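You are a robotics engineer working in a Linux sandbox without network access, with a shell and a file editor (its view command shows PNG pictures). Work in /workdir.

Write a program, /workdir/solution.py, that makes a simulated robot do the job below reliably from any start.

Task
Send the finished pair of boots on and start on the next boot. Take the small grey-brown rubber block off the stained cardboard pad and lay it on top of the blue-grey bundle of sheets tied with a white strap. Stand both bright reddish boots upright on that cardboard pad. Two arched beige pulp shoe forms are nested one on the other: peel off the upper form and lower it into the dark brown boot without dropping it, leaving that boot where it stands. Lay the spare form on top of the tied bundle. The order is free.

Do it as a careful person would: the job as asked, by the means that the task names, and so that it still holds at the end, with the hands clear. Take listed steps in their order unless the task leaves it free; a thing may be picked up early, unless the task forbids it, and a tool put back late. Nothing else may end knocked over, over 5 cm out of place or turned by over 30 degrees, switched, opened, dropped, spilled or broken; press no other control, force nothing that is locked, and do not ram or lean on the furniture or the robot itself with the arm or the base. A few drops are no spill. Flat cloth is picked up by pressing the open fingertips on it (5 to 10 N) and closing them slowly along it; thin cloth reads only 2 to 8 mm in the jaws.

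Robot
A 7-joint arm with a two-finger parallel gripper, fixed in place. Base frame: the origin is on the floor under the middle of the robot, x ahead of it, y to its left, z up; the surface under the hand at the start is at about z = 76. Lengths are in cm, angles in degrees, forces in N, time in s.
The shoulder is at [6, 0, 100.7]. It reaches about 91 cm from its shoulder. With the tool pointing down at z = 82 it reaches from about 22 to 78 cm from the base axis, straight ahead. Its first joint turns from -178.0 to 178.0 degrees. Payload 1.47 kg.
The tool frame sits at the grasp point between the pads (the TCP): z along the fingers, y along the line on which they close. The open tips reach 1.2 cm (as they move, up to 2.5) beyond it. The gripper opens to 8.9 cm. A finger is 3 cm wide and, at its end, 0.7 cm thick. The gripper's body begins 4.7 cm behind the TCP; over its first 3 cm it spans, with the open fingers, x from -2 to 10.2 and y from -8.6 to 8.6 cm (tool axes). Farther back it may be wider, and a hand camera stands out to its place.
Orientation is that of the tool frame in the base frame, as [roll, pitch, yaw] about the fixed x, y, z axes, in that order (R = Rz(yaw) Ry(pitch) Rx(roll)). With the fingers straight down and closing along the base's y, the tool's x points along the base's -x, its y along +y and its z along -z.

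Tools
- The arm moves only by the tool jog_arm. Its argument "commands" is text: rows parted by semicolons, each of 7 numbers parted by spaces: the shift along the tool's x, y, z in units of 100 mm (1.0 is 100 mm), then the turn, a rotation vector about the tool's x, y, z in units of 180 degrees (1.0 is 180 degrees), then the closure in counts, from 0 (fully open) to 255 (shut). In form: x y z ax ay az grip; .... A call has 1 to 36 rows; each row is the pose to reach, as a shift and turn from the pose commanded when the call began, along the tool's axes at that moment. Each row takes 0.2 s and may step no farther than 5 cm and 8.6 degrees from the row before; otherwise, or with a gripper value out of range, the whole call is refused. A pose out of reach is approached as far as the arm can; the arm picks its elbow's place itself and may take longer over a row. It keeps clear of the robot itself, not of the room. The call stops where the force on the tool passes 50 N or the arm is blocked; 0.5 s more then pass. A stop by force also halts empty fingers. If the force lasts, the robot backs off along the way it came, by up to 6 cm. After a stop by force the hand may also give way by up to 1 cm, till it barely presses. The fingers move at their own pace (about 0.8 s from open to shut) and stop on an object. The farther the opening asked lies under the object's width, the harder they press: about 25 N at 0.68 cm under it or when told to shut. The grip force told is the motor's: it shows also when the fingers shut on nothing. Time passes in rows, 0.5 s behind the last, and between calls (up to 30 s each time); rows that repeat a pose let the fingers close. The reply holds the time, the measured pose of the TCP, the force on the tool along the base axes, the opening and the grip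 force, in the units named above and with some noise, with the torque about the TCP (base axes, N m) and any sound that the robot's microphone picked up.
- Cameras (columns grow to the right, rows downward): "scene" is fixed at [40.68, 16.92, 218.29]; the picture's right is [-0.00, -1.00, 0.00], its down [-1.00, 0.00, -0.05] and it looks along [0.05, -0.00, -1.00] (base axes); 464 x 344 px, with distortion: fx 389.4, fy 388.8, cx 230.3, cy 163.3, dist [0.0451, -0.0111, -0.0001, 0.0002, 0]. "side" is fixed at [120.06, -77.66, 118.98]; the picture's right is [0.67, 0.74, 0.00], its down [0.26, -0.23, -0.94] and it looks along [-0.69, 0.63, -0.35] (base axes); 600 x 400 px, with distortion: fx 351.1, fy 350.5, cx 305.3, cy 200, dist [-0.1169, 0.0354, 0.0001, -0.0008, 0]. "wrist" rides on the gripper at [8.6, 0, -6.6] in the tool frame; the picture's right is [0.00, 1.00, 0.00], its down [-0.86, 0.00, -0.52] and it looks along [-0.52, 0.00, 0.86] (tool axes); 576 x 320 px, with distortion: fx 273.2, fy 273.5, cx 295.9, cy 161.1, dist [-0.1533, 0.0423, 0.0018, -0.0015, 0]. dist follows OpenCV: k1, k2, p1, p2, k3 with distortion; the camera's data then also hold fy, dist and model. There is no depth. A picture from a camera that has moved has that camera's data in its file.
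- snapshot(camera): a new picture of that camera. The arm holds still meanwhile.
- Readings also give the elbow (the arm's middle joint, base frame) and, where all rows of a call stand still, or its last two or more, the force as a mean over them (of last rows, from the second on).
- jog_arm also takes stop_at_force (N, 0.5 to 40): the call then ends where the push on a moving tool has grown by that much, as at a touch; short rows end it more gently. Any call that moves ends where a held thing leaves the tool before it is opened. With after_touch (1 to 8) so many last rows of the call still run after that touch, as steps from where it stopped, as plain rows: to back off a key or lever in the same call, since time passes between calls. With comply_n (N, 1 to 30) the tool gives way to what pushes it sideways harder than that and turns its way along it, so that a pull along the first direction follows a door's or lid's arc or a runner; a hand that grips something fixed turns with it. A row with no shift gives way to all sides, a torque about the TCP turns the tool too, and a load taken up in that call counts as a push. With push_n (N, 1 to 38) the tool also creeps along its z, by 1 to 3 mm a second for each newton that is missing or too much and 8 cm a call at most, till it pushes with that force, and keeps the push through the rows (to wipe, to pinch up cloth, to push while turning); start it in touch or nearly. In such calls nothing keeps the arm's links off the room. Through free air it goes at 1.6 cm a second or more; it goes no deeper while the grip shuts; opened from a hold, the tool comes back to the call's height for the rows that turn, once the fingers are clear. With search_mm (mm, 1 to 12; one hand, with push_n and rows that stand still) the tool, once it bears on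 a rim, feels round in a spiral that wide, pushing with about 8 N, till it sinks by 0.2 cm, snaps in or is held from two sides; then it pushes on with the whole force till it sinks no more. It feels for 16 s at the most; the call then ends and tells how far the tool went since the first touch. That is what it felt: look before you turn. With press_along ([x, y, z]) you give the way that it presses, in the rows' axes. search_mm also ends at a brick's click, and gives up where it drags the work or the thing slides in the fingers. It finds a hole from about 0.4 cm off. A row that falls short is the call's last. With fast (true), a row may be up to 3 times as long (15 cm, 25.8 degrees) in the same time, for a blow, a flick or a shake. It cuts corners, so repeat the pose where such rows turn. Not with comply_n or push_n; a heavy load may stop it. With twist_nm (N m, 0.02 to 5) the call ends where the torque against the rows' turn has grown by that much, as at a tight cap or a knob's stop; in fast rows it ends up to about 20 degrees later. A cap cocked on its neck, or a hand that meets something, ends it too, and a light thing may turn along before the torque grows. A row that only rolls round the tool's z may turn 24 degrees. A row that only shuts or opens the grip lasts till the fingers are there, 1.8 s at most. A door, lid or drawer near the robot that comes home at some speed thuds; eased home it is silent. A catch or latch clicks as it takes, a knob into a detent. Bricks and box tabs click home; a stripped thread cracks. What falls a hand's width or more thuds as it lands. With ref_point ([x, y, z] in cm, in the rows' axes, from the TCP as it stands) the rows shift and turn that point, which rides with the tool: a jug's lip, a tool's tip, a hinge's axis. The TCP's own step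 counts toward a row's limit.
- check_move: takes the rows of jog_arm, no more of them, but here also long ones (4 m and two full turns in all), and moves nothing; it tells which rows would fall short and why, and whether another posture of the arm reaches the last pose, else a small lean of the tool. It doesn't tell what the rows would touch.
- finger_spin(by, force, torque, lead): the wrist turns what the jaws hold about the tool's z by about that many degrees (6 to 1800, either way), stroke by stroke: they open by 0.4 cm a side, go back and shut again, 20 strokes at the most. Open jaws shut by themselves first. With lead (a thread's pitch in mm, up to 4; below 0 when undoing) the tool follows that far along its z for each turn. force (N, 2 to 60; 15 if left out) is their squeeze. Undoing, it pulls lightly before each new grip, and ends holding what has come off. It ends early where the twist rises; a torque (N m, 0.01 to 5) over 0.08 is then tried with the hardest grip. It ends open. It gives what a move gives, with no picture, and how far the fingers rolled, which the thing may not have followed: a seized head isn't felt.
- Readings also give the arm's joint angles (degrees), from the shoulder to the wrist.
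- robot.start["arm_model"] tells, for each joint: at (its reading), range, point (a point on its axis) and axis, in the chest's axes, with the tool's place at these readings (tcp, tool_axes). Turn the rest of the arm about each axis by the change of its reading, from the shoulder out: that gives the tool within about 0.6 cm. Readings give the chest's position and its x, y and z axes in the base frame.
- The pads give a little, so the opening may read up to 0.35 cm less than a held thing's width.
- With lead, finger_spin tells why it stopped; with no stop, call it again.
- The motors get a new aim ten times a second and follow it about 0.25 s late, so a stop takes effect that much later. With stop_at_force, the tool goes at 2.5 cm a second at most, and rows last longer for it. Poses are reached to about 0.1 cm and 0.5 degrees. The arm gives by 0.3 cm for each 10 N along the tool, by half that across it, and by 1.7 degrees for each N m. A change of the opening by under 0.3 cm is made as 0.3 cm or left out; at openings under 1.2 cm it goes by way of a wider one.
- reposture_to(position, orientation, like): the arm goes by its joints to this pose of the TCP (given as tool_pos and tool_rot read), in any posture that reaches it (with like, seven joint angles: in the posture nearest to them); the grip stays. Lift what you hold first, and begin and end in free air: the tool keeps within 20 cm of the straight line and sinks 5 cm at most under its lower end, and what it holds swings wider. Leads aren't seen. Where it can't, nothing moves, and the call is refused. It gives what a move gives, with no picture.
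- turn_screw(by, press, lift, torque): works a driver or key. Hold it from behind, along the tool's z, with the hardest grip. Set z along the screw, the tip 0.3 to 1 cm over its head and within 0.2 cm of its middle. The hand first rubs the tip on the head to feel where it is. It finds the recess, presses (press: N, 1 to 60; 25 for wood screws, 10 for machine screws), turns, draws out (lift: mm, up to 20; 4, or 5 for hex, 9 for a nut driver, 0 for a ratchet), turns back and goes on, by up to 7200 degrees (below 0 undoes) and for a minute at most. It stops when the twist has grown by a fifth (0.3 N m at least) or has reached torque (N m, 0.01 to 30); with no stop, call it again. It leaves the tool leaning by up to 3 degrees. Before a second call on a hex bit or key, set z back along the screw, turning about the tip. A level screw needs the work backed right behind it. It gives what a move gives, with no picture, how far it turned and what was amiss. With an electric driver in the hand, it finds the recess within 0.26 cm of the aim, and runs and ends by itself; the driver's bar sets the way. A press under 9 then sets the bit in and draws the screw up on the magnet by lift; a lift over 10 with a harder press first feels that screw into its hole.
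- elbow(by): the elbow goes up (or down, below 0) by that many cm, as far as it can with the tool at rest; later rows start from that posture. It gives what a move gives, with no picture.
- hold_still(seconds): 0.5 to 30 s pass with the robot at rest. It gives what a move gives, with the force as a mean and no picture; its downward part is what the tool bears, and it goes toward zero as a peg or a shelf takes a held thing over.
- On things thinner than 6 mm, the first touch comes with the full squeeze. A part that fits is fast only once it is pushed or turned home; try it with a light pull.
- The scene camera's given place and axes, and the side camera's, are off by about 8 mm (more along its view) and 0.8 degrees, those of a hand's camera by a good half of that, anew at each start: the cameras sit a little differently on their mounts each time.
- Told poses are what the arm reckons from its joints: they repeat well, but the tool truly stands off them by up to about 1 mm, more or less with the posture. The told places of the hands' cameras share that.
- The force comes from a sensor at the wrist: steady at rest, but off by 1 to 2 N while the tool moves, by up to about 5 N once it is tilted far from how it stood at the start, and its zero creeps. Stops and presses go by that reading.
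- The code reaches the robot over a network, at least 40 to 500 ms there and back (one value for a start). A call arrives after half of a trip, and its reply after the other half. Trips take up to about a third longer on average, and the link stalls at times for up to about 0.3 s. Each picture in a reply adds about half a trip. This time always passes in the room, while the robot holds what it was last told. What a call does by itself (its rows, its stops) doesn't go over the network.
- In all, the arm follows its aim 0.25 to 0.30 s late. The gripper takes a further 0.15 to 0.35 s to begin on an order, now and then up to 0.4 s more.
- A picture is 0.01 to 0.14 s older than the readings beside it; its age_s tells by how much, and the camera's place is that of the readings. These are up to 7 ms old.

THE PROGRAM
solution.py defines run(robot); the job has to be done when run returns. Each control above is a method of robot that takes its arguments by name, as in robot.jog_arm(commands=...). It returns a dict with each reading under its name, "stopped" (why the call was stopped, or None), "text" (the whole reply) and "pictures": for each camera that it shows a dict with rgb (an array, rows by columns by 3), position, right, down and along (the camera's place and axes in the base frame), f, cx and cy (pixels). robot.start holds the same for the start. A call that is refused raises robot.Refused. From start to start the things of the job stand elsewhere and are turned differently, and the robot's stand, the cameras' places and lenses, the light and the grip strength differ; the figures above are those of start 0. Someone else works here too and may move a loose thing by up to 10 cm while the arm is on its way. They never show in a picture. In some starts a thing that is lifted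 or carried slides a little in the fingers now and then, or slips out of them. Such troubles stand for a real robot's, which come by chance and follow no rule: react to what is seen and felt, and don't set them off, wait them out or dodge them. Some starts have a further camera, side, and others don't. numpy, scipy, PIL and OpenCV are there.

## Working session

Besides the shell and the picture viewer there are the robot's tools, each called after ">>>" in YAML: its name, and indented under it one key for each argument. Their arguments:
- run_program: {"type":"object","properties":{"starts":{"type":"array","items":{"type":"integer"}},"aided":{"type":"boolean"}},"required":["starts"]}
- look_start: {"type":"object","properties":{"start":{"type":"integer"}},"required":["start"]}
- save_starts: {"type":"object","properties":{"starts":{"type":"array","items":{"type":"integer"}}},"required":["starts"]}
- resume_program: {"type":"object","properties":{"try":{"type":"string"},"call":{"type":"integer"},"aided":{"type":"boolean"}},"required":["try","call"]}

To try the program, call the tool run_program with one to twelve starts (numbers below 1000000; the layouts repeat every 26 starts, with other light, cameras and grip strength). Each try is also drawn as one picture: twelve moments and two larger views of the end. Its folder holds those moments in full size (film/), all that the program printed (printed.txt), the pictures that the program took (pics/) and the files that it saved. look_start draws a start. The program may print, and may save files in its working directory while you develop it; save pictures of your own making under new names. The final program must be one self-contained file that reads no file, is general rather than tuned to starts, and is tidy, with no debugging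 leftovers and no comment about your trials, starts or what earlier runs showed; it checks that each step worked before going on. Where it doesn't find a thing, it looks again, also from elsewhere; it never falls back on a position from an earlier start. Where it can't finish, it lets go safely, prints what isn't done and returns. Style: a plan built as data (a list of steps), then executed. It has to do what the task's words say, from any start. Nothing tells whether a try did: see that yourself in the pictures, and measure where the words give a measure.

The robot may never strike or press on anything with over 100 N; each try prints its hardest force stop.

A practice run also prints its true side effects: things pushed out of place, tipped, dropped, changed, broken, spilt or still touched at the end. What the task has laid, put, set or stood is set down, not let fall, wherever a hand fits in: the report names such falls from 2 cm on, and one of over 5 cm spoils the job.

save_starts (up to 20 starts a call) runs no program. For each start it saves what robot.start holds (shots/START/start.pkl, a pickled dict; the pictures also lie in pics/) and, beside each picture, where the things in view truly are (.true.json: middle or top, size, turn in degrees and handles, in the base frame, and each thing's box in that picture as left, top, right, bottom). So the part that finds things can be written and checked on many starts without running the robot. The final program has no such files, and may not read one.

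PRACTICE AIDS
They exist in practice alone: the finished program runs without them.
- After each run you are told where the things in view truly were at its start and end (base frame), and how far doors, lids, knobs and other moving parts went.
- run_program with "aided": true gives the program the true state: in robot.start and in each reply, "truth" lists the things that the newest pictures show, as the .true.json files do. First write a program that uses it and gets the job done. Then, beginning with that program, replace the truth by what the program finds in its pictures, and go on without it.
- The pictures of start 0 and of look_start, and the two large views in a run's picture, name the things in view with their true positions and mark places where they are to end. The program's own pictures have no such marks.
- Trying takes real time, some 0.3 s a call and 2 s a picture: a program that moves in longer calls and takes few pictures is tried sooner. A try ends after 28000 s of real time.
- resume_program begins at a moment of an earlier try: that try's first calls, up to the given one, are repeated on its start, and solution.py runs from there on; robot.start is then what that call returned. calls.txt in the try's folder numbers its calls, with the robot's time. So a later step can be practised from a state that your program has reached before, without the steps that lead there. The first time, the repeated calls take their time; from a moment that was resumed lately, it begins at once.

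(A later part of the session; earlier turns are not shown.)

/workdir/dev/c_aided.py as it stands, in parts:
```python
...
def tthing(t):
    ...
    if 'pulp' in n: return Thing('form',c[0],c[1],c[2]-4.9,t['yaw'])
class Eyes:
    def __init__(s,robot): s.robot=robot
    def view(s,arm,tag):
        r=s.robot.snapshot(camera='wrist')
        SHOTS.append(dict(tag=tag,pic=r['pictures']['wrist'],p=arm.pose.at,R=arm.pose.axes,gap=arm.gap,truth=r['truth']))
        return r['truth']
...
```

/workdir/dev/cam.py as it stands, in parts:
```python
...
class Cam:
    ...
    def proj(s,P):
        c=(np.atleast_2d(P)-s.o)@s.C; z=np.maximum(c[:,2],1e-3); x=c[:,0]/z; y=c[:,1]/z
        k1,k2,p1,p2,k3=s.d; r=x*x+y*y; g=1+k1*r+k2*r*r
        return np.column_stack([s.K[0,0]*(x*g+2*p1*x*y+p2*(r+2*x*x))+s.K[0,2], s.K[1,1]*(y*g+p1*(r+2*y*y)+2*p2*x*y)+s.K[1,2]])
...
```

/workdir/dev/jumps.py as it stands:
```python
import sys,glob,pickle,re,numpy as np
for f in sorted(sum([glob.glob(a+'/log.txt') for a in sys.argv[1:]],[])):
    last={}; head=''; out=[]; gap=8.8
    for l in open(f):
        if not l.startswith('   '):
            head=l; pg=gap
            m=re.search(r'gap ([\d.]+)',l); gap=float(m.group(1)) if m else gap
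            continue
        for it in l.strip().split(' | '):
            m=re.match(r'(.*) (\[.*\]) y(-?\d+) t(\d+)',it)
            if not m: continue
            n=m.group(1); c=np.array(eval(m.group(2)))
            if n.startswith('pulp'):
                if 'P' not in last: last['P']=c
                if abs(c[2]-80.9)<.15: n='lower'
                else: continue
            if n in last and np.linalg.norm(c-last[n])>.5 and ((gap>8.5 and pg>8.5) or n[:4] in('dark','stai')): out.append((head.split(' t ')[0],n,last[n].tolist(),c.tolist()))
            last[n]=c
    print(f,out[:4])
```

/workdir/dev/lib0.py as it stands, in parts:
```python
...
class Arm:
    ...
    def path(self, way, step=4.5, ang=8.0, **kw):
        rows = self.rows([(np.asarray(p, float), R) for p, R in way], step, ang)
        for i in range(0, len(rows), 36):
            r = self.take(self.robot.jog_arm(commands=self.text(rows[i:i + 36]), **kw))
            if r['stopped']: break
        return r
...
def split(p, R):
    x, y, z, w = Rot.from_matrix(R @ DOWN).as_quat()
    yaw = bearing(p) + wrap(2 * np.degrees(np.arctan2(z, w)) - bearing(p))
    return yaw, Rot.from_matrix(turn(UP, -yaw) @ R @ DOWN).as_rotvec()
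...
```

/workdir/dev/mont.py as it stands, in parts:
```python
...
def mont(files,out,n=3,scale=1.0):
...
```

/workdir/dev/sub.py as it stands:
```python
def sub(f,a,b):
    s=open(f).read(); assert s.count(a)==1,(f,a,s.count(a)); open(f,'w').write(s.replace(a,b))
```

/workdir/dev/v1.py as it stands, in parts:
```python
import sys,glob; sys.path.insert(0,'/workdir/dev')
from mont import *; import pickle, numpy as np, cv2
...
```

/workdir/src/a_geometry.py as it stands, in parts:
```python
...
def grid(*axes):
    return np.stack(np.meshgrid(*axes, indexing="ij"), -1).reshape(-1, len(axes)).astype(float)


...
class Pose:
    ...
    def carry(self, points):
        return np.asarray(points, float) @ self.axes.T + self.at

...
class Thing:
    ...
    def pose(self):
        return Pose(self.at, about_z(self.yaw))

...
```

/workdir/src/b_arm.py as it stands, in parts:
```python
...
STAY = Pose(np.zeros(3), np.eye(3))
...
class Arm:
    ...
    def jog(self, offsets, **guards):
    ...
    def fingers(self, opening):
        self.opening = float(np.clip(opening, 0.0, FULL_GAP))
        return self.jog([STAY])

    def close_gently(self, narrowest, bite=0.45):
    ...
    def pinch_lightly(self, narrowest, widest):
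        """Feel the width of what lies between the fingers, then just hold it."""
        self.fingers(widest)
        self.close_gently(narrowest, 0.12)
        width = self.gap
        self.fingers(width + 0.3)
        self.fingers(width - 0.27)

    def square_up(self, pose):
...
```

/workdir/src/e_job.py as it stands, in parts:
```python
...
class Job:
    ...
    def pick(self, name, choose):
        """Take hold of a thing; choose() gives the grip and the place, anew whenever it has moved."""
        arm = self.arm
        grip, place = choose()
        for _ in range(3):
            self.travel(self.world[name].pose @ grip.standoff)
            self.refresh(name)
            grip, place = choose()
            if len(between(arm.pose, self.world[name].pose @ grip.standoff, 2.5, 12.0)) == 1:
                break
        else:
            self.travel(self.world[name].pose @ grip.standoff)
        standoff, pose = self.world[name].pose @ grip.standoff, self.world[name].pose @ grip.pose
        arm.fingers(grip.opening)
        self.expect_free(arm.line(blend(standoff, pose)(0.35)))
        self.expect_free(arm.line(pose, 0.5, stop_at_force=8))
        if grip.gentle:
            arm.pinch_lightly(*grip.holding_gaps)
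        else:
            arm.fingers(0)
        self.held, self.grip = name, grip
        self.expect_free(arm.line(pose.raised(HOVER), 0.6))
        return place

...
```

>>> run_program:
  starts: [2612,5213,7814,26015,52016,78018,260019]
  aided: true

```text
start 2612: the program ran to its end; ended at 301 s after 156 calls; force stops 0; side effects: none; picture: runs/042_start2612/film.png
truly, at the start (base frame, cm): crepe rubber block middle [48.1, 59.2, 77.0], turned -47.0 degrees; tied sheet bundle top [0.7, 57.0, 81.5], turned -47.0 degrees; reddish right boot middle [45.7, 15.6, 85.8], turned 22.0 degrees; stained cardboard pad middle [59.9, 53.8, 75.7], turned -47.0 degrees; reddish left boot middle [40.6, 23.8, 85.9], turned 29.0 degrees; pulp shoe form middle [54.3, 3.3, 81.3], turned 55.0 degrees; dark right boot middle [26.0, 34.6, 85.8], turned 55.0 degrees; pulp shoe form middle [54.3, 3.3, 80.9], turned 55.0 degrees
truly, at the end (base frame, cm): crepe rubber block middle [-3.3, 64.3, 82.6], turned 13.0 degrees; tied sheet bundle top [0.7, 57.0, 81.5], turned -47.0 degrees; reddish right boot middle [65.8, 47.4, 85.7], turned 97.0 degrees; stained cardboard pad middle [59.9, 53.8, 75.7], turned -47.0 degrees; reddish left boot middle [52.4, 60.5, 85.7], turned 96.0 degrees; pulp shoe form middle [25.0, 33.1, 86.7], turned 55.0 degrees; dark right boot middle [26.0, 34.6, 85.8], turned 55.0 degrees; pulp shoe form middle [7.6, 49.8, 86.4], turned -137.0 degrees
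All done.

start 5213: the program ran to its end; ended at 333 s after 172 calls; force stops 0; side effects: none; picture: runs/042_start5213/film.png
truly, at the start (base frame, cm): crepe rubber block middle [92.3, -14.3, 77.0], turned 97.0 degrees; tied sheet bundle top [39.5, 56.9, 81.5], turned 65.0 degrees; reddish right boot middle [43.3, -11.4, 85.8], turned -23.0 degrees; stained cardboard pad middle [85.8, -3.0, 75.7], turned 97.0 degrees; reddish left boot middle [45.6, -1.7, 85.9], turned -18.0 degrees; pulp shoe form middle [40.7, -26.1, 81.3], turned 10.0 degrees; dark right boot middle [42.9, 16.1, 85.8], turned 10.0 degrees; pulp shoe form middle [40.7, -26.1, 80.9], turned 10.0 degrees
truly, at the end (base frame, cm): crepe rubber block middle [37.1, 47.3, 82.6], turned 155.0 degrees; tied sheet bundle top [39.5, 56.9, 81.5], turned 65.0 degrees; reddish right boot middle [87.1, -12.8, 85.7], turned -47.0 degrees; stained cardboard pad middle [85.8, -3.0, 75.7], turned 97.0 degrees; reddish left boot middle [84.9, 5.1, 85.7], turned -37.0 degrees; pulp shoe form middle [41.1, 15.6, 86.7], turned 9.0 degrees; dark right boot middle [42.9, 16.1, 85.8], turned 10.0 degrees; pulp shoe form middle [42.0, 62.5, 86.4], turned -160.0 degrees
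All done.

start 7814: the program ran to its end; ended at 372 s after 176 calls; force stops 0; side effects: none; picture: runs/042_start7814/film.png
truly, at the start (base frame, cm): crepe rubber block middle [38.7, -76.2, 77.0], turned 28.0 degrees; tied sheet bundle top [63.0, 12.9, 81.5], turned -134.0 degrees; reddish right boot middle [22.7, -31.6, 85.8], turned -68.0 degrees; stained cardboard pad middle [47.0, -66.2, 75.7], turned 28.0 degrees; reddish left boot middle [30.8, -26.4, 85.9], turned -61.0 degrees; pulp shoe form middle [10.4, -40.2, 81.3], turned -35.0 degrees; dark right boot middle [42.1, -12.5, 85.8], turned 142.0 degrees; pulp shoe form middle [10.3, -40.1, 80.9], turned -35.0 degrees
truly, at the end (base frame, cm): crepe rubber block middle [56.1, 8.6, 82.6], turned 107.0 degrees; tied sheet bundle top [63.0, 12.9, 81.5], turned -134.0 degrees; reddish right boot middle [35.3, -69.7, 85.7], turned 175.0 degrees; stained cardboard pad middle [46.9, -66.2, 75.7], turned 28.0 degrees; reddish left boot middle [55.3, -60.7, 85.7], turned -8.0 degrees; pulp shoe form middle [43.6, -13.6, 86.7], turned 142.0 degrees; dark right boot middle [42.1, -12.5, 85.8], turned 142.0 degrees; pulp shoe form middle [68.5, 18.6, 86.4], turned 136.0 degrees
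All done.

start 26015: the program ran to its end; ended at 265 s after 164 calls; force stops 0; side effects: none; picture: runs/042_start26015/film.png
truly, at the start (base frame, cm): crepe rubber block middle [83.3, -24.3, 77.0], turned 78.0 degrees; tied sheet bundle top [41.9, 50.9, 81.5], turned -35.0 degrees; reddish right boot middle [43.4, -26.3, 85.8], turned -23.0 degrees; stained cardboard pad middle [81.0, -11.5, 75.7], turned 78.0 degrees; reddish left boot middle [45.5, -16.9, 85.9], turned -16.0 degrees; pulp shoe form middle [40.8, -41.0, 81.3], turned 10.0 degrees; dark right boot middle [45.1, 8.3, 85.8], turned 55.0 degrees; pulp shoe form middle [40.7, -41.1, 80.9], turned 10.0 degrees
truly, at the end (base frame, cm): crepe rubber block middle [47.4, 44.7, 82.6], turned 130.0 degrees; tied sheet bundle top [41.9, 50.9, 81.5], turned -35.0 degrees; reddish right boot middle [78.9, -20.9, 85.7], turned 41.0 degrees; stained cardboard pad middle [81.0, -11.5, 75.7], turned 78.0 degrees; reddish left boot middle [83.1, -1.8, 85.7], turned 40.0 degrees; pulp shoe form middle [43.9, 6.4, 87.3], turned 55.0 degrees; dark right boot middle [45.0, 8.2, 85.8], turned 55.0 degrees; pulp shoe form middle [35.2, 55.4, 86.4], turned -125.0 degrees
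!STOP 86 fingers<close_gently<pinch_lightly<pick<put_into stopped in row 1: the held thing left the tool; the commanded pose is now the measured one
All done.

start 52016: the program ran to its end; ended at 287 s after 160 calls; force stops 0; side effects: none; picture: runs/042_start52016/film.png
truly, at the start (base frame, cm): crepe rubber block middle [85.2, 7.5, 77.0], turned -113.0 degrees; tied sheet bundle top [38.1, 58.6, 81.5], turned -56.0 degrees; reddish right boot middle [43.4, -21.3, 85.8], turned -23.0 degrees; stained cardboard pad middle [85.2, -5.5, 75.7], turned -113.0 degrees; reddish left boot middle [45.5, -11.9, 85.9], turned -16.0 degrees; pulp shoe form middle [40.8, -36.0, 81.3], turned 10.0 degrees; dark right boot middle [43.0, 6.1, 85.8], turned 10.0 degrees; pulp shoe form middle [40.7, -36.1, 80.9], turned 10.0 degrees
truly, at the end (base frame, cm): crepe rubber block middle [44.3, 53.0, 82.6], turned -41.0 degrees; tied sheet bundle top [38.1, 58.6, 81.5], turned -56.0 degrees; reddish right boot middle [81.2, -14.6, 85.7], turned 29.0 degrees; stained cardboard pad middle [85.2, -5.5, 75.7], turned -113.0 degrees; reddish left boot middle [89.3, 3.7, 85.7], turned 32.0 degrees; pulp shoe form middle [41.2, 5.6, 86.6], turned 10.0 degrees; dark right boot middle [43.0, 6.1, 85.8], turned 10.0 degrees; pulp shoe form middle [33.7, 65.2, 86.4], turned -116.0 degrees
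truly, parts that move: ledge stop button slides from 0 (shut) to 4 (open) mm: -0 at the start, -0 to -0 on the way, -0 at the end
!STOP 86 fingers<close_gently<pinch_lightly<pick<put_into stopped in row 1: the held thing left the tool; the commanded pose is now the measured one
All done.

start 78018: the program ran to its end; ended at 260 s after 157 calls; force stops 0; side effects: none; picture: runs/042_start78018/film.png
truly, at the start (base frame, cm): crepe rubber block middle [76.4, -7.7, 77.0], turned -79.0 degrees; tied sheet bundle top [39.4, 50.0, 81.5], turned 118.0 degrees; reddish right boot middle [43.4, -26.3, 85.8], turned -23.0 degrees; stained cardboard pad middle [83.6, -18.5, 75.7], turned -79.0 degrees; reddish left boot middle [45.5, -16.9, 85.9], turned -16.0 degrees; pulp shoe form middle [40.7, -41.1, 81.3], turned 10.0 degrees; dark right boot middle [42.9, 1.1, 85.8], turned 10.0 degrees
truly, at the end (base frame, cm): crepe rubber block middle [44.9, 43.9, 82.6], turned 43.0 degrees; tied sheet bundle top [39.4, 50.0, 81.5], turned 118.0 degrees; reddish right boot middle [85.8, -28.2, 85.7], turned -43.0 degrees; stained cardboard pad middle [83.6, -18.5, 75.7], turned -79.0 degrees; reddish left boot middle [81.7, -8.7, 85.7], turned -41.0 degrees; pulp shoe form middle [41.1, 0.6, 86.7], turned 10.0 degrees; dark right boot middle [42.9, 1.1, 85.8], turned 10.0 degrees; pulp shoe form middle [35.5, 57.0, 86.4], turned 59.0 degrees
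truly, parts that move: ledge stop button slides from 0 (shut) to 4 (open) mm: -0 at the start, -0 to -0 on the way, -0 at the end
All done.

start 260019: the program ran to its end; ended at 263 s after 158 calls; force stops 0; side effects: none; picture: runs/042_start260019/film.png
truly, at the start (base frame, cm): crepe rubber block middle [81.4, -8.8, 77.0], turned -119.0 degrees; tied sheet bundle top [34.3, 41.2, 81.5], turned 131.0 degrees; reddish right boot middle [38.4, -31.3, 85.8], turned -23.0 degrees; stained cardboard pad middle [80.1, -21.7, 75.7], turned -119.0 degrees; reddish left boot middle [40.5, -21.9, 85.9], turned -16.0 degrees; pulp shoe form middle [35.7, -46.1, 81.3], turned 10.0 degrees; dark right boot middle [38.9, -4.9, 85.8], turned 16.0 degrees; pulp shoe form middle [35.7, -46.1, 80.9], turned 10.0 degrees
truly, at the end (base frame, cm): crepe rubber block middle [42.5, 35.0, 82.6], turned -140.0 degrees; tied sheet bundle top [34.3, 41.2, 81.5], turned 131.0 degrees; reddish right boot middle [75.3, -30.2, 85.7], turned 24.0 degrees; stained cardboard pad middle [80.1, -21.7, 75.7], turned -118.0 degrees; reddish left boot middle [83.7, -13.4, 85.7], turned 25.0 degrees; pulp shoe form middle [37.2, -5.5, 86.7], turned 16.0 degrees; dark right boot middle [38.9, -4.9, 85.8], turned 16.0 degrees; pulp shoe form middle [30.4, 45.6, 86.4], turned -94.0 degrees
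All done.
```

```bash
cd /workdir && python dev/jumps.py 'runs/042*'; for s in 26015 52016 78018; do echo == $s; grep -A1 -E "pick<put_into" runs/042_start$s/log.txt | grep -v '^--' | tail -22 | sed -E 's/<put_into.* t / t /; s/ q \[[^]]*\]//; s/^ +.*(pulp[^|]*)\|.*(pulp[^|]*).*/        \1 \2/; s/ T \[[^]]*\]//' | paste - - | cut -c1-260; done
```

```text
runs/042_start260019/log.txt []
runs/042_start26015/log.txt []
runs/042_start2612/log.txt []
runs/042_start52016/log.txt []
runs/042_start5213/log.txt []
runs/042_start78018/log.txt []
runs/042_start7814/log.txt []
== 26015
79 view<refresh<pick<put_into<carry_out	        pulp shoe f [40.8, -41.0, 81.3] y10 t3  pulp shoe f [40.7, -41.1, 80.9] y10 t3
80 fingers<pick t 139.1 [33.94, -42.22, 94.08] F [0.1, 0.8, -0.3] gap 7.39 0.0  	        pulp shoe f [40.8, -41.0, 81.3] y10 t3  pulp shoe f [40.7, -41.1, 80.9] y10 t3
81 line<pick t 140.1 [33.91, -42.19, 90.89] F [-0.3, 0.4, -0.1] gap 7.39 0.1  	        pulp shoe f [40.8, -41.0, 81.3] y10 t3  pulp shoe f [40.7, -41.1, 80.9] y10 t3
82 line<pick t 143.1 [33.92, -42.24, 84.98] F [0.3, 0.3, -0.3] gap 7.39 0.1  	        pulp shoe f [40.8, -41.0, 81.3] y10 t3  pulp shoe f [40.7, -41.1, 80.9] y10 t3
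83 fingers<pinch_lightly<pick t 144.3 [33.89, -42.22, 85.1] F [0.0, 0.3, -0.3] gap 5.89 0.1  	        pulp shoe f [40.8, -41.0, 81.3] y10 t3  pulp shoe f [40.7, -41.1, 80.9] y10 t3
84 fingers<close_gently<pinch_lightly<pick t 145.7 [33.89, -42.22, 85.1] F [0.0, 0.6, -0.4] gap 5.6 0.1  	        pulp shoe f [40.8, -41.0, 81.3] y10 t3  pulp shoe f [40.7, -41.1, 80.9] y10 t3
85 fingers<close_gently<pinch_lightly<pick t 147.1 [33.87, -42.23, 85.11] F [-0.2, 1.2, 1.4] gap 5.31 24.9  	        pulp shoe f [40.8, -41.0, 81.3] y10 t4  pulp shoe f [40.7, -41.0, 80.9] y10 t3
86 fingers<close_gently<pinch_lightly<pick t 147.7 [33.85, -42.22, 85.07] F [0.2, 0.7, -0.5] gap 5.63 1.9 stopped in row 1: the held thing left the tool; the commanded pose is now the measured one 	        pulp shoe f [40.8, -41.0, 81.3] y10 t3  pulp shoe f [4
87 fingers<pinch_lightly<pick t 148.5 [33.86, -42.22, 85.08] F [0.3, 0.7, -0.5] gap 5.92 0.2  	        pulp shoe f [40.8, -41.0, 81.3] y10 t3  pulp shoe f [40.7, -41.0, 80.9] y10 t3
88 fingers<pinch_lightly<pick t 149.7 [33.86, -42.23, 85.08] F [0.0, 0.6, -0.3] gap 5.37 1.0  	        pulp shoe f [40.8, -41.0, 81.3] y10 t3  pulp shoe f [40.7, -41.0, 80.9] y10 t3
89 line<pick t 151.4 [33.96, -42.23, 88.09] F [0.0, 0.6, -0.7] gap 5.37 1.1  	        pulp shoe f [40.6, -41.1, 83.2] y10 t5  pulp shoe f [40.5, -41.0, 80.9] y10 t3
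== 52016
79 view<refresh<pick<put_into<carry_out	        pulp shoe f [40.8, -36.0, 81.3] y10 t3  pulp shoe f [40.7, -36.1, 80.9] y10 t3
80 fingers<pick t 150.4 [33.89, -37.22, 94.03] F [0.2, 0.2, -0.1] gap 7.4 0.0  	        pulp shoe f [40.8, -36.0, 81.3] y10 t3  pulp shoe f [40.7, -36.1, 80.9] y10 t3
81 line<pick t 151.6 [33.98, -37.19, 90.93] F [0.8, -0.1, -0.1] gap 7.4 0.1  	        pulp shoe f [40.8, -36.0, 81.3] y10 t3  pulp shoe f [40.7, -36.1, 80.9] y10 t3
82 line<pick t 154.7 [33.91, -37.22, 85.02] F [0.4, 0.4, 0.1] gap 7.4 0.1  	        pulp shoe f [40.8, -36.0, 81.3] y10 t3  pulp shoe f [40.7, -36.1, 80.9] y10 t3
83 fingers<pinch_lightly<pick t 156.3 [33.89, -37.26, 85.02] F [0.3, 0.3, 0.2] gap 5.88 0.0  	        pulp shoe f [40.8, -36.0, 81.3] y10 t3  pulp shoe f [40.7, -36.1, 80.9] y10 t3
84 fingers<close_gently<pinch_lightly<pick t 157.8 [33.89, -37.26, 85.03] F [0.3, 0.3, 0.4] gap 5.59 0.0  	        pulp shoe f [40.8, -36.0, 81.3] y10 t3  pulp shoe f [40.7, -36.1, 80.9] y10 t3
85 fingers<close_gently<pinch_lightly<pick t 159.3 [33.88, -37.26, 85.04] F [0.1, 0.4, 0.3] gap 5.33 23.8  	        pulp shoe f [40.8, -36.0, 81.3] y10 t4  pulp shoe f [40.7, -36.0, 80.9] y10 t3
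86 fingers<close_gently<pinch_lightly<pick t 160.0 [33.88, -37.25, 85.03] F [0.3, 0.4, 0.3] gap 5.47 1.7 stopped in row 1: the held thing left the tool; the commanded pose is now the measured one 	        pulp shoe f [40.8, -36.0, 81.3] y10 t3  pulp shoe f [40
87 fingers<pinch_lightly<pick t 161.4 [33.88, -37.25, 85.04] F [0.4, 0.3, 0.2] gap 5.76 0.1  	        pulp shoe f [40.8, -36.0, 81.3] y10 t3  pulp shoe f [40.7, -36.0, 80.9] y10 t3
88 fingers<pinch_lightly<pick t 162.8 [33.88, -37.26, 85.04] F [0.2, 0.4, 0.2] gap 5.35 3.9  	        pulp shoe f [40.8, -36.0, 81.3] y10 t3  pulp shoe f [40.7, -36.0, 80.9] y10 t3
89 line<pick t 164.7 [33.88, -37.19, 88.07] F [0.6, 0.3, -0.3] gap 5.35 3.6  	        pulp shoe f [40.8, -36.0, 84.3] y10 t3  pulp shoe f [40.7, -36.0, 80.9] y10 t3
== 78018
81 view<refresh<pick<put_into<carry_out	       crepe rubbe [44.9, 43.9, 82.6] y43 t0 | reddish rig [85.8, -28.2, 85.7] y-43 t0 | stained car [83.6, -18.5, 75.7] y-79 t0 | reddish lef [81.7, -8.7, 85.7] y-41 t0 | pulp shoe f [40.7, -41.1, 81.3] y10 t3 | dark ri
82 fingers<pick t 143.1 [33.85, -42.35, 94.01] F [-0.2, -0.4, 0.7] gap 7.41 0.1  	       crepe rubbe [44.9, 43.9, 82.6] y43 t0 | reddish rig [85.8, -28.2, 85.7] y-43 t0 | stained car [83.6, -18.5, 75.7] y-79 t0 | reddish lef [81.7, -8.7, 85.7] y-41 t0 | pulp s
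83 line<pick t 144.1 [33.82, -42.24, 90.96] F [-0.8, 0.0, 0.6] gap 7.41 0.2  	       crepe rubbe [44.9, 43.9, 82.6] y43 t0 | reddish rig [85.8, -28.2, 85.7] y-43 t0 | stained car [83.6, -18.5, 75.7] y-79 t0 | reddish lef [81.7, -8.7, 85.7] y-41 t0 | pulp shoe 
84 line<pick t 147.2 [33.86, -42.33, 85.07] F [-0.4, -0.2, 1.0] gap 7.41 0.0  	       crepe rubbe [44.9, 43.9, 82.6] y43 t0 | reddish rig [85.8, -28.2, 85.7] y-43 t0 | stained car [83.6, -18.5, 75.7] y-79 t0 | reddish lef [81.7, -8.7, 85.7] y-41 t0 | pulp shoe
85 fingers<pinch_lightly<pick t 148.6 [33.75, -42.36, 85.05] F [-0.2, -0.1, 0.5] gap 5.88 0.0  	       crepe rubbe [44.9, 43.9, 82.6] y43 t0 | reddish rig [85.8, -28.2, 85.7] y-43 t0 | stained car [83.6, -18.5, 75.7] y-79 t0 | reddish lef [81.7, -8.7, 85.7] y-
86 fingers<close_gently<pinch_lightly<pick t 149.9 [33.75, -42.36, 85.05] F [-0.2, 0.0, 0.6] gap 5.61 0.1  	       crepe rubbe [44.9, 43.9, 82.6] y43 t0 | reddish rig [85.8, -28.2, 85.7] y-43 t0 | stained car [83.6, -18.5, 75.7] y-79 t0 | reddish lef [81.7, -8
87 fingers<close_gently<pinch_lightly<pick t 151.3 [33.75, -42.36, 85.05] F [-0.1, 0.1, 0.6] gap 5.37 1.5  	       crepe rubbe [44.9, 43.9, 82.6] y43 t0 | reddish rig [85.8, -28.2, 85.7] y-43 t0 | stained car [83.6, -18.5, 75.7] y-79 t0 | reddish lef [81.7, -8
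88 fingers<close_gently<pinch_lightly<pick t 152.5 [33.74, -42.36, 85.06] F [-0.2, 0.1, 0.8] gap 5.37 14.2  	       crepe rubbe [44.9, 43.9, 82.6] y43 t0 | reddish rig [85.8, -28.2, 85.7] y-43 t0 | stained car [83.6, -18.5, 75.7] y-79 t0 | reddish lef [81.7, -
89 fingers<pinch_lightly<pick t 153.5 [33.75, -42.36, 85.06] F [-0.3, -0.1, 0.5] gap 5.64 0.1  	       crepe rubbe [44.9, 43.9, 82.6] y43 t0 | reddish rig [85.8, -28.2, 85.7] y-43 t0 | stained car [83.6, -18.5, 75.7] y-79 t0 | reddish lef [81.7, -8.7, 85.7] y-
90 fingers<pinch_lightly<pick t 154.8 [33.75, -42.36, 85.06] F [-0.3, 0.0, 0.6] gap 5.37 6.1  	       crepe rubbe [44.9, 43.9, 82.6] y43 t0 | reddish rig [85.8, -28.2, 85.7] y-43 t0 | stained car [83.6, -18.5, 75.7] y-79 t0 | reddish lef [81.7, -8.7, 85.7] y-4
91 line<pick t 156.4 [33.84, -42.3, 88.05] F [0.2, 0.1, 0.4] gap 5.37 6.4  	       crepe rubbe [44.9, 43.9, 82.6] y43 t0 | reddish rig [85.8, -28.2, 85.7] y-43 t0 | stained car [83.6, -18.5, 75.7] y-79 t0 | reddish lef [81.7, -8.7, 85.7] y-41 t0 | pulp shoe f 
```

```bash
cd /workdir && python - <<'E'
import sys; sys.path.insert(0,'/workdir/dev')
from sub import sub
sub('/workdir/src/b_arm.py','''        width = self.gap
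        self.fingers(width + 0.3)
        self.fingers(width - 0.27)
''','''        for _ in range(3):
            width = self.gap
            self.fingers(width + 0.3)
            self.fingers(width - 0.28)
            if self.gap < narrowest or self.gap > self.opening + 0.2:
                return
''')
sub('/workdir/src/b_arm.py','''        return self.jog([STAY])
''','''        if self.jog([STAY]):
            self.jog([STAY])
''')
E
cat > dev/ds.py <<'E'
import glob,pickle,os
def runs(pats=('037_start17','038*','04[1-9]*','0[5-9]*','1*')):
    return [f for p in pats for f in sorted(glob.glob('/workdir/runs/'+p+'/myshots.pkl'))]
def load(f): return pickle.load(open(f,'rb'))
def name(f): return f.split('/')[-2]
E
cd dev && python - <<'E'
from ds import *; from mont import mont
R=runs(); print(len(R))
ims=[]
for f in R[:18]:
    S=load(f); 
    best=max(S[:5],key=lambda s:len(s['truth']))
    ims.append(best['pic']['rgb'])
mont(ims,'m.png',3,0.9)
E
```

```text
20
```

View /workdir/dev/m.png

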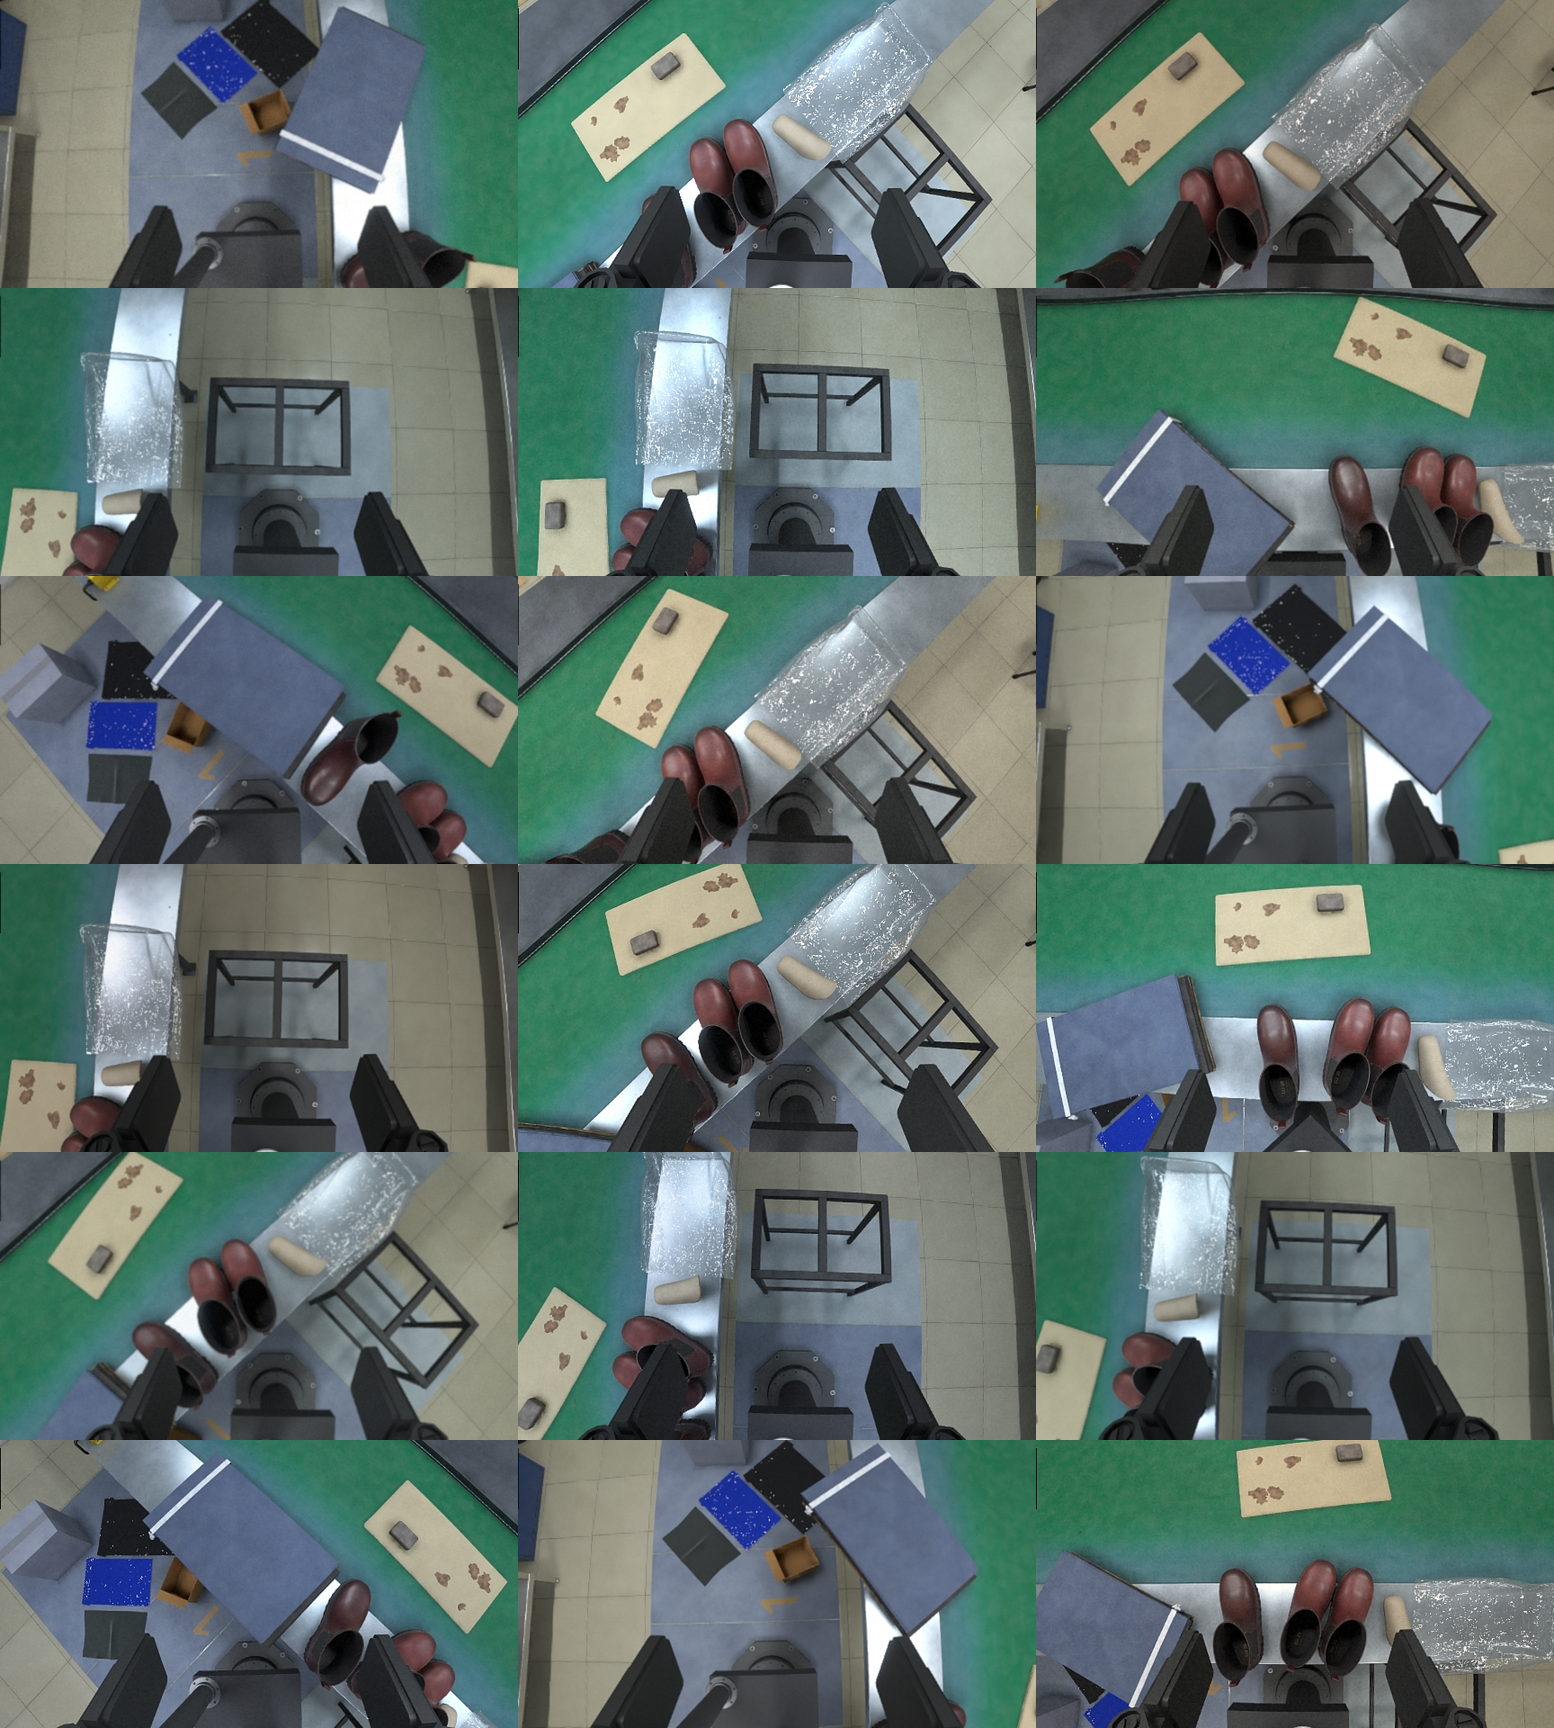

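```bash
cd /workdir/dev && python - <<'E'
from ds import *; from mont import mont
import cv2
R=runs()
S=load(R[14]); print(name(R[14]))
ims=[]
for s in S[5:26]:
    im=s['pic']['rgb'].copy(); cv2.putText(im,s['tag'],(5,20),0,.7,(255,255,0),2); ims.append(im)
mont(ims,'m.png',3,0.85)
E
```

```text
042_start26015
```

View /workdir/dev/m.png

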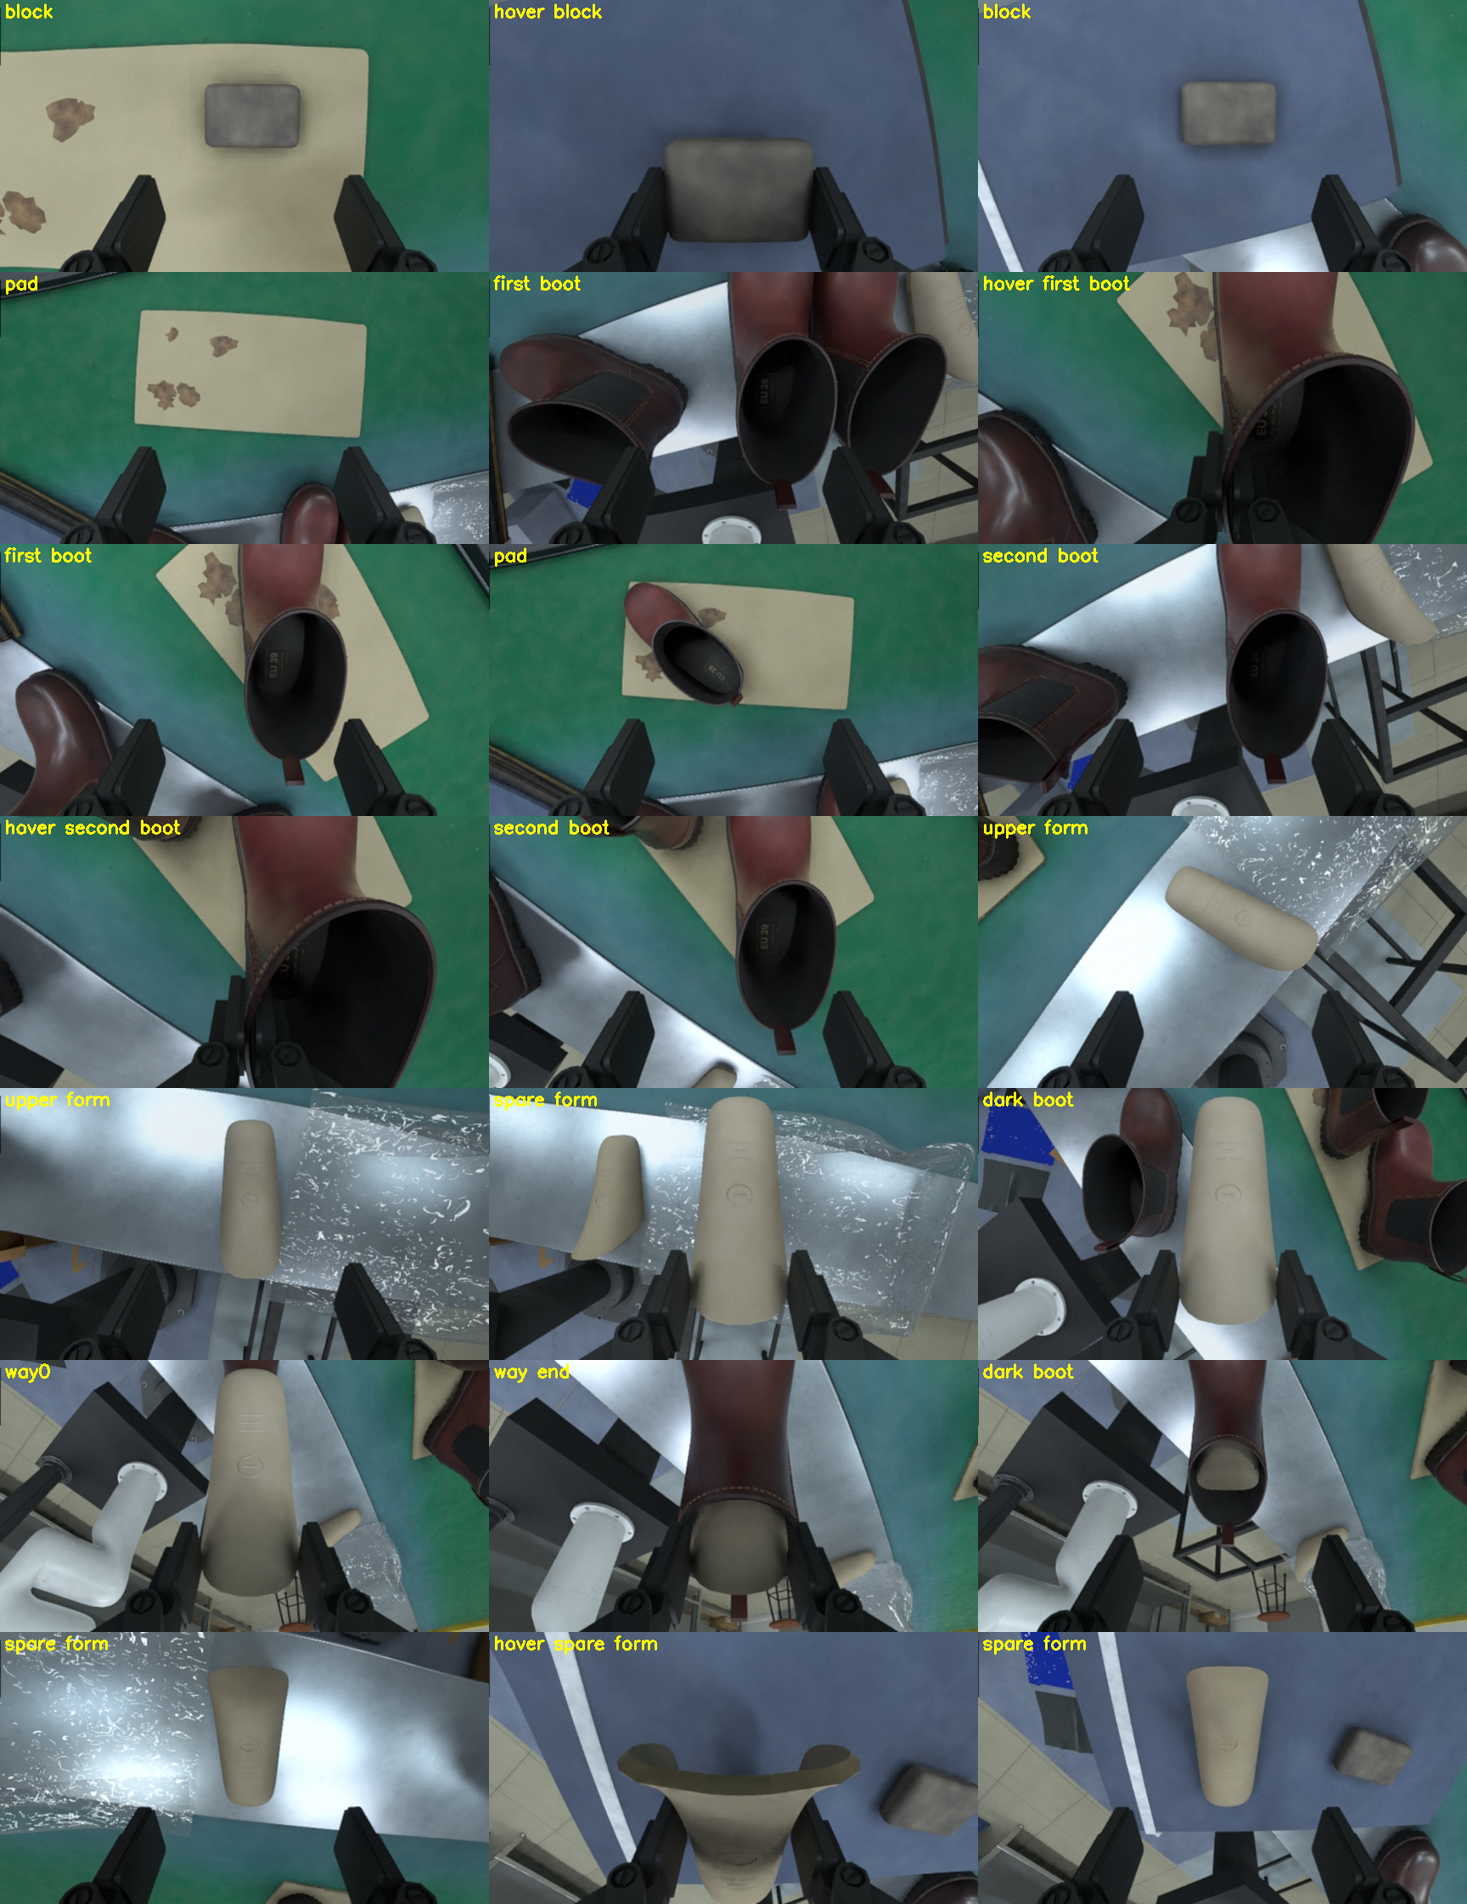

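```bash
cd /workdir/dev && cat ba.py && cat > tr.py <<'E'
import sys; sys.path.insert(0,'/workdir/dev')
exec(open('/workdir/src/a_geometry.py').read())
src=open('/workdir/dev/c_aided.py').read(); exec(src[:src.index('class Eyes')])
from ds import *; from mont import mont; from cam import Cam
def key(t):
    n=t['name']
    return 'block' if 'block' in n else 'pad' if 'pad' in n else 'bundle' if 'bundle' in n else 'dark' if 'dark' in n else 'red' if 'boot' in n else 'form' if 'pulp' in n else n
np.set_printoptions(precision=2,suppress=True,linewidth=200)
E
python - <<'E'
exec(open('/workdir/dev/tr.py').read())
P={'pad':grid([-20,-10,0,10,20],[-9.5,9.5],[0]),'form':np.array([(3,0,4.6),(0,0,5.1),(-2.2,0,5.7),(-4.4,0,6.5)]),'red':grid([4,6,8,10],[-1.5,0,1.5],[7]),'dark':grid([4,6,8,10],[-1.5,0,1.5],[7]),'block':grid([-2,0,2],[-1,0,1],[2.2]),'bundle':grid([-12,0,12],[-10,0,10],[0])}
for f in runs():
    S=load(f); out={k:[] for k in P}; fin=[]
    for s in S[:5]:
        c=Cam(s['pic']); im=cv2.blur(c.rgb,(3,3)).astype(float)
        fin.append(np.r_[im[250:280,150:165],im[250:280,420:435]].reshape(-1,3).mean(0))
        for t in s['truth']:
            k=key(t)
            if k not in P: continue
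            uv=c.proj(tthing(t).pose.carry(P[k])).round().astype(int)
            ok=(uv[:,0]>5)&(uv[:,0]<570)&(uv[:,1]>3)&(uv[:,1]<205)
            out[k]+=list(im[uv[ok,1],uv[ok,0]])
    out['fin']=fin
    def d(v):
        v=np.log(np.array(v)+8); return '%3d %5.2f %5.2f'%(np.exp(np.median(v[:,1]))-8,np.median(v[:,0]-v[:,1]),np.median(v[:,2]-v[:,1]))
    print(name(f)[9:].ljust(7),' | '.join(k+' '+(d(v) if len(v) else '-'*15) for k,v in out.items()))
E
```

```text
import sys; sys.path.insert(0,'dev')
from cam import *
from scipy.optimize import least_squares
def ba(S,verbose=True):
    sift=cv2.SIFT_create(contrastThreshold=0.02)
    F=[]
    for s in S:
        g=cv2.cvtColor(s['pic']['rgb'],cv2.COLOR_RGB2GRAY); m=np.full(g.shape,255,np.uint8); m[205:,90:215]=0; m[205:,375:500]=0
        k,d=sift.detectAndCompute(g,m); F.append((np.array([p.pt for p in k])-0.25,d))
    cams=[Cam(s['pic']) for s in S]
    M=[]
    bf=cv2.BFMatcher()
    for i in range(len(S)):
        for j in range(i):
            if np.linalg.norm(cams[i].o-cams[j].o)<3: continue
            for m,n in bf.knnMatch(F[i][1],F[j][1],k=2):
                if m.distance<0.7*n.distance: M.append((i,j,*cams[i].norm(F[i][0][m.queryIdx])[0],*cams[j].norm(F[j][0][m.trainIdx])[0]))
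    M=np.array(M); I=M[:,0].astype(int); J=M[:,1].astype(int)
    def res(x):
        cs=[Cam(s['pic'],x) for s in S]; O=np.array([c.o for c in cs]); C=np.array([c.C for c in cs])
        a=np.einsum('nij,nj->ni',C[I],M[:,2:5]); b=np.einsum('nij,nj->ni',C[J],M[:,5:8]); t=O[J]-O[I]
        na=np.cross(t,a); nb=np.cross(t,b)
        return 273*(na*b).sum(1)/np.sqrt((na**2).sum(1)+(nb**2).sum(1))
    x=np.zeros(6)
    for fs in (3,1,0.5):
        r=least_squares(res,x,loss='cauchy',f_scale=fs); x=r.x
    e=res(x); 
    if verbose: print(len(M),(abs(e)<1).sum(),np.median(abs(e)),np.median(abs(res(np.zeros(6)))),x.round(3), (0.4*np.sqrt(np.diag(np.linalg.inv(r.jac.T@r.jac)))).round(3))
    return x
if __name__=='__main__':
    A=[pickle.load(open(f,'rb')) for f in sys.argv[1:]]
    for S in A: ba(S)
    x=ba(sum(A,[]))
    for s in A[0][:4]:
        c=Cam(s['pic']); print(s['R'].T@(c.o-s['p']), (s['R'].T@c.C).round(4).T.tolist())
17      pad 167  0.06 -0.18 | form 167  0.06 -0.12 | red  87  0.31  0.00 | dark --------------- | block 109  0.05 -0.05 | bundle  99 -0.12  0.21 | fin  51 -0.04  0.01
1       pad 216  0.02 -0.14 | form 201  0.02 -0.07 | red  98  0.31  0.04 | dark  97  0.12  0.04 | block 136  0.01 -0.01 | bundle 119 -0.16  0.24 | fin  44 -0.08  0.04
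2       pad 172  0.09 -0.21 | form 153  0.09 -0.14 | red  81  0.36 -0.03 | dark  79  0.21 -0.04 | block 110  0.08 -0.09 | bundle 107 -0.08  0.16 | fin  38  0.00 -0.04
3       pad 168  0.00 -0.14 | form 162  0.01 -0.08 | red  75  0.29  0.03 | dark  66  0.13  0.04 | block 109 -0.01 -0.02 | bundle 100 -0.18  0.23 | fin  43 -0.09  0.04
4       pad 192 -0.01 -0.13 | form 174  0.00 -0.07 | red  92  0.25  0.05 | dark  87  0.10  0.06 | block 120 -0.02 -0.01 | bundle 117 -0.19  0.25 | fin  50 -0.10  0.06
5       pad 173  0.06 -0.20 | form 160  0.07 -0.14 | red  73  0.33 -0.03 | dark  78  0.14 -0.02 | block 111  0.06 -0.08 | bundle 100 -0.12  0.16 | fin  42 -0.03 -0.03
6       pad 163  0.05 -0.14 | form 148  0.05 -0.08 | red  70  0.35  0.03 | dark --------------- | block 106  0.04 -0.03 | bundle  95 -0.13  0.23 | fin  34 -0.04  0.03
114     pad 199  0.07 -0.18 | form 189  0.07 -0.12 | red 102  0.31 -0.01 | dark  63  0.28  0.00 | block 125  0.06 -0.06 | bundle 120 -0.11  0.19 | fin  47 -0.02 -0.01
141     pad 175  0.04 -0.16 | form 160  0.04 -0.10 | red  80  0.31  0.01 | dark --------------- | block 111  0.03 -0.05 | bundle 109 -0.14  0.21 | fin  56 -0.06  0.02
29      pad 148  0.06 -0.17 | form 140  0.06 -0.10 | red  66  0.36  0.01 | dark  61  0.20  0.01 | block  96  0.05 -0.04 | bundle  90 -0.12  0.21 | fin  37 -0.02  0.01
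33      pad 189  0.05 -0.17 | form 173  0.05 -0.11 | red  85  0.35  0.00 | dark  85  0.17  0.01 | block 123  0.03 -0.05 | bundle 116 -0.13  0.21 | fin  53 -0.04  0.02
60      pad 208  0.03 -0.15 | form 200  0.04 -0.10 | red 103  0.29  0.01 | dark  99  0.13  0.03 | block 136  0.03 -0.03 | bundle 118 -0.15  0.22 | fin  63 -0.06  0.03
87      pad 185  0.03 -0.16 | form 166  0.03 -0.10 | red  82  0.33  0.01 | dark  89  0.15  0.03 | block 129  0.02 -0.05 | bundle 114 -0.15  0.21 | fin  49 -0.05  0.01
260019  pad 179  0.02 -0.12 | form 167  0.02 -0.07 | red  77  0.31  0.05 | dark  88  0.10  0.06 | block 122  0.00  0.00 | bundle 114 -0.16  0.25 | fin  40 -0.08  0.05
26015   pad 166  0.01 -0.15 | form 151  0.01 -0.09 | red  73  0.29  0.01 | dark  78  0.11  0.03 | block 107  0.00 -0.03 | bundle 102 -0.17  0.22 | fin  33 -0.08  0.02
2612    pad 175  0.03 -0.13 | form 167  0.03 -0.07 | red  77  0.33  0.04 | dark  70  0.17  0.05 | block 114  0.02 -0.01 | bundle 105 -0.15  0.24 | fin  35 -0.06  0.04
52016   pad 187  0.06 -0.17 | form 165  0.06 -0.11 | red  83  0.36  0.00 | dark  84  0.19  0.00 | block 125  0.05 -0.05 | bundle 113 -0.12  0.20 | fin  39 -0.04 -0.00
5213    pad 186  0.08 -0.20 | form 168  0.08 -0.14 | red  85  0.36 -0.03 | dark  80  0.23 -0.03 | block 120  0.08 -0.08 | bundle 111 -0.09  0.17 | fin  40 -0.00 -0.03
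78018   pad 178  0.03 -0.13 | form 160  0.03 -0.07 | red  78  0.31  0.05 | dark  92  0.10  0.06 | block 114  0.01  0.00 | bundle 111 -0.15  0.25 | fin  41 -0.07  0.05
7814    pad 144  0.09 -0.20 | form 131  0.10 -0.13 | red  67  0.34 -0.03 | dark --------------- | block  87  0.09 -0.07 | bundle  87 -0.09  0.18 | fin  30  0.00 -0.03
```

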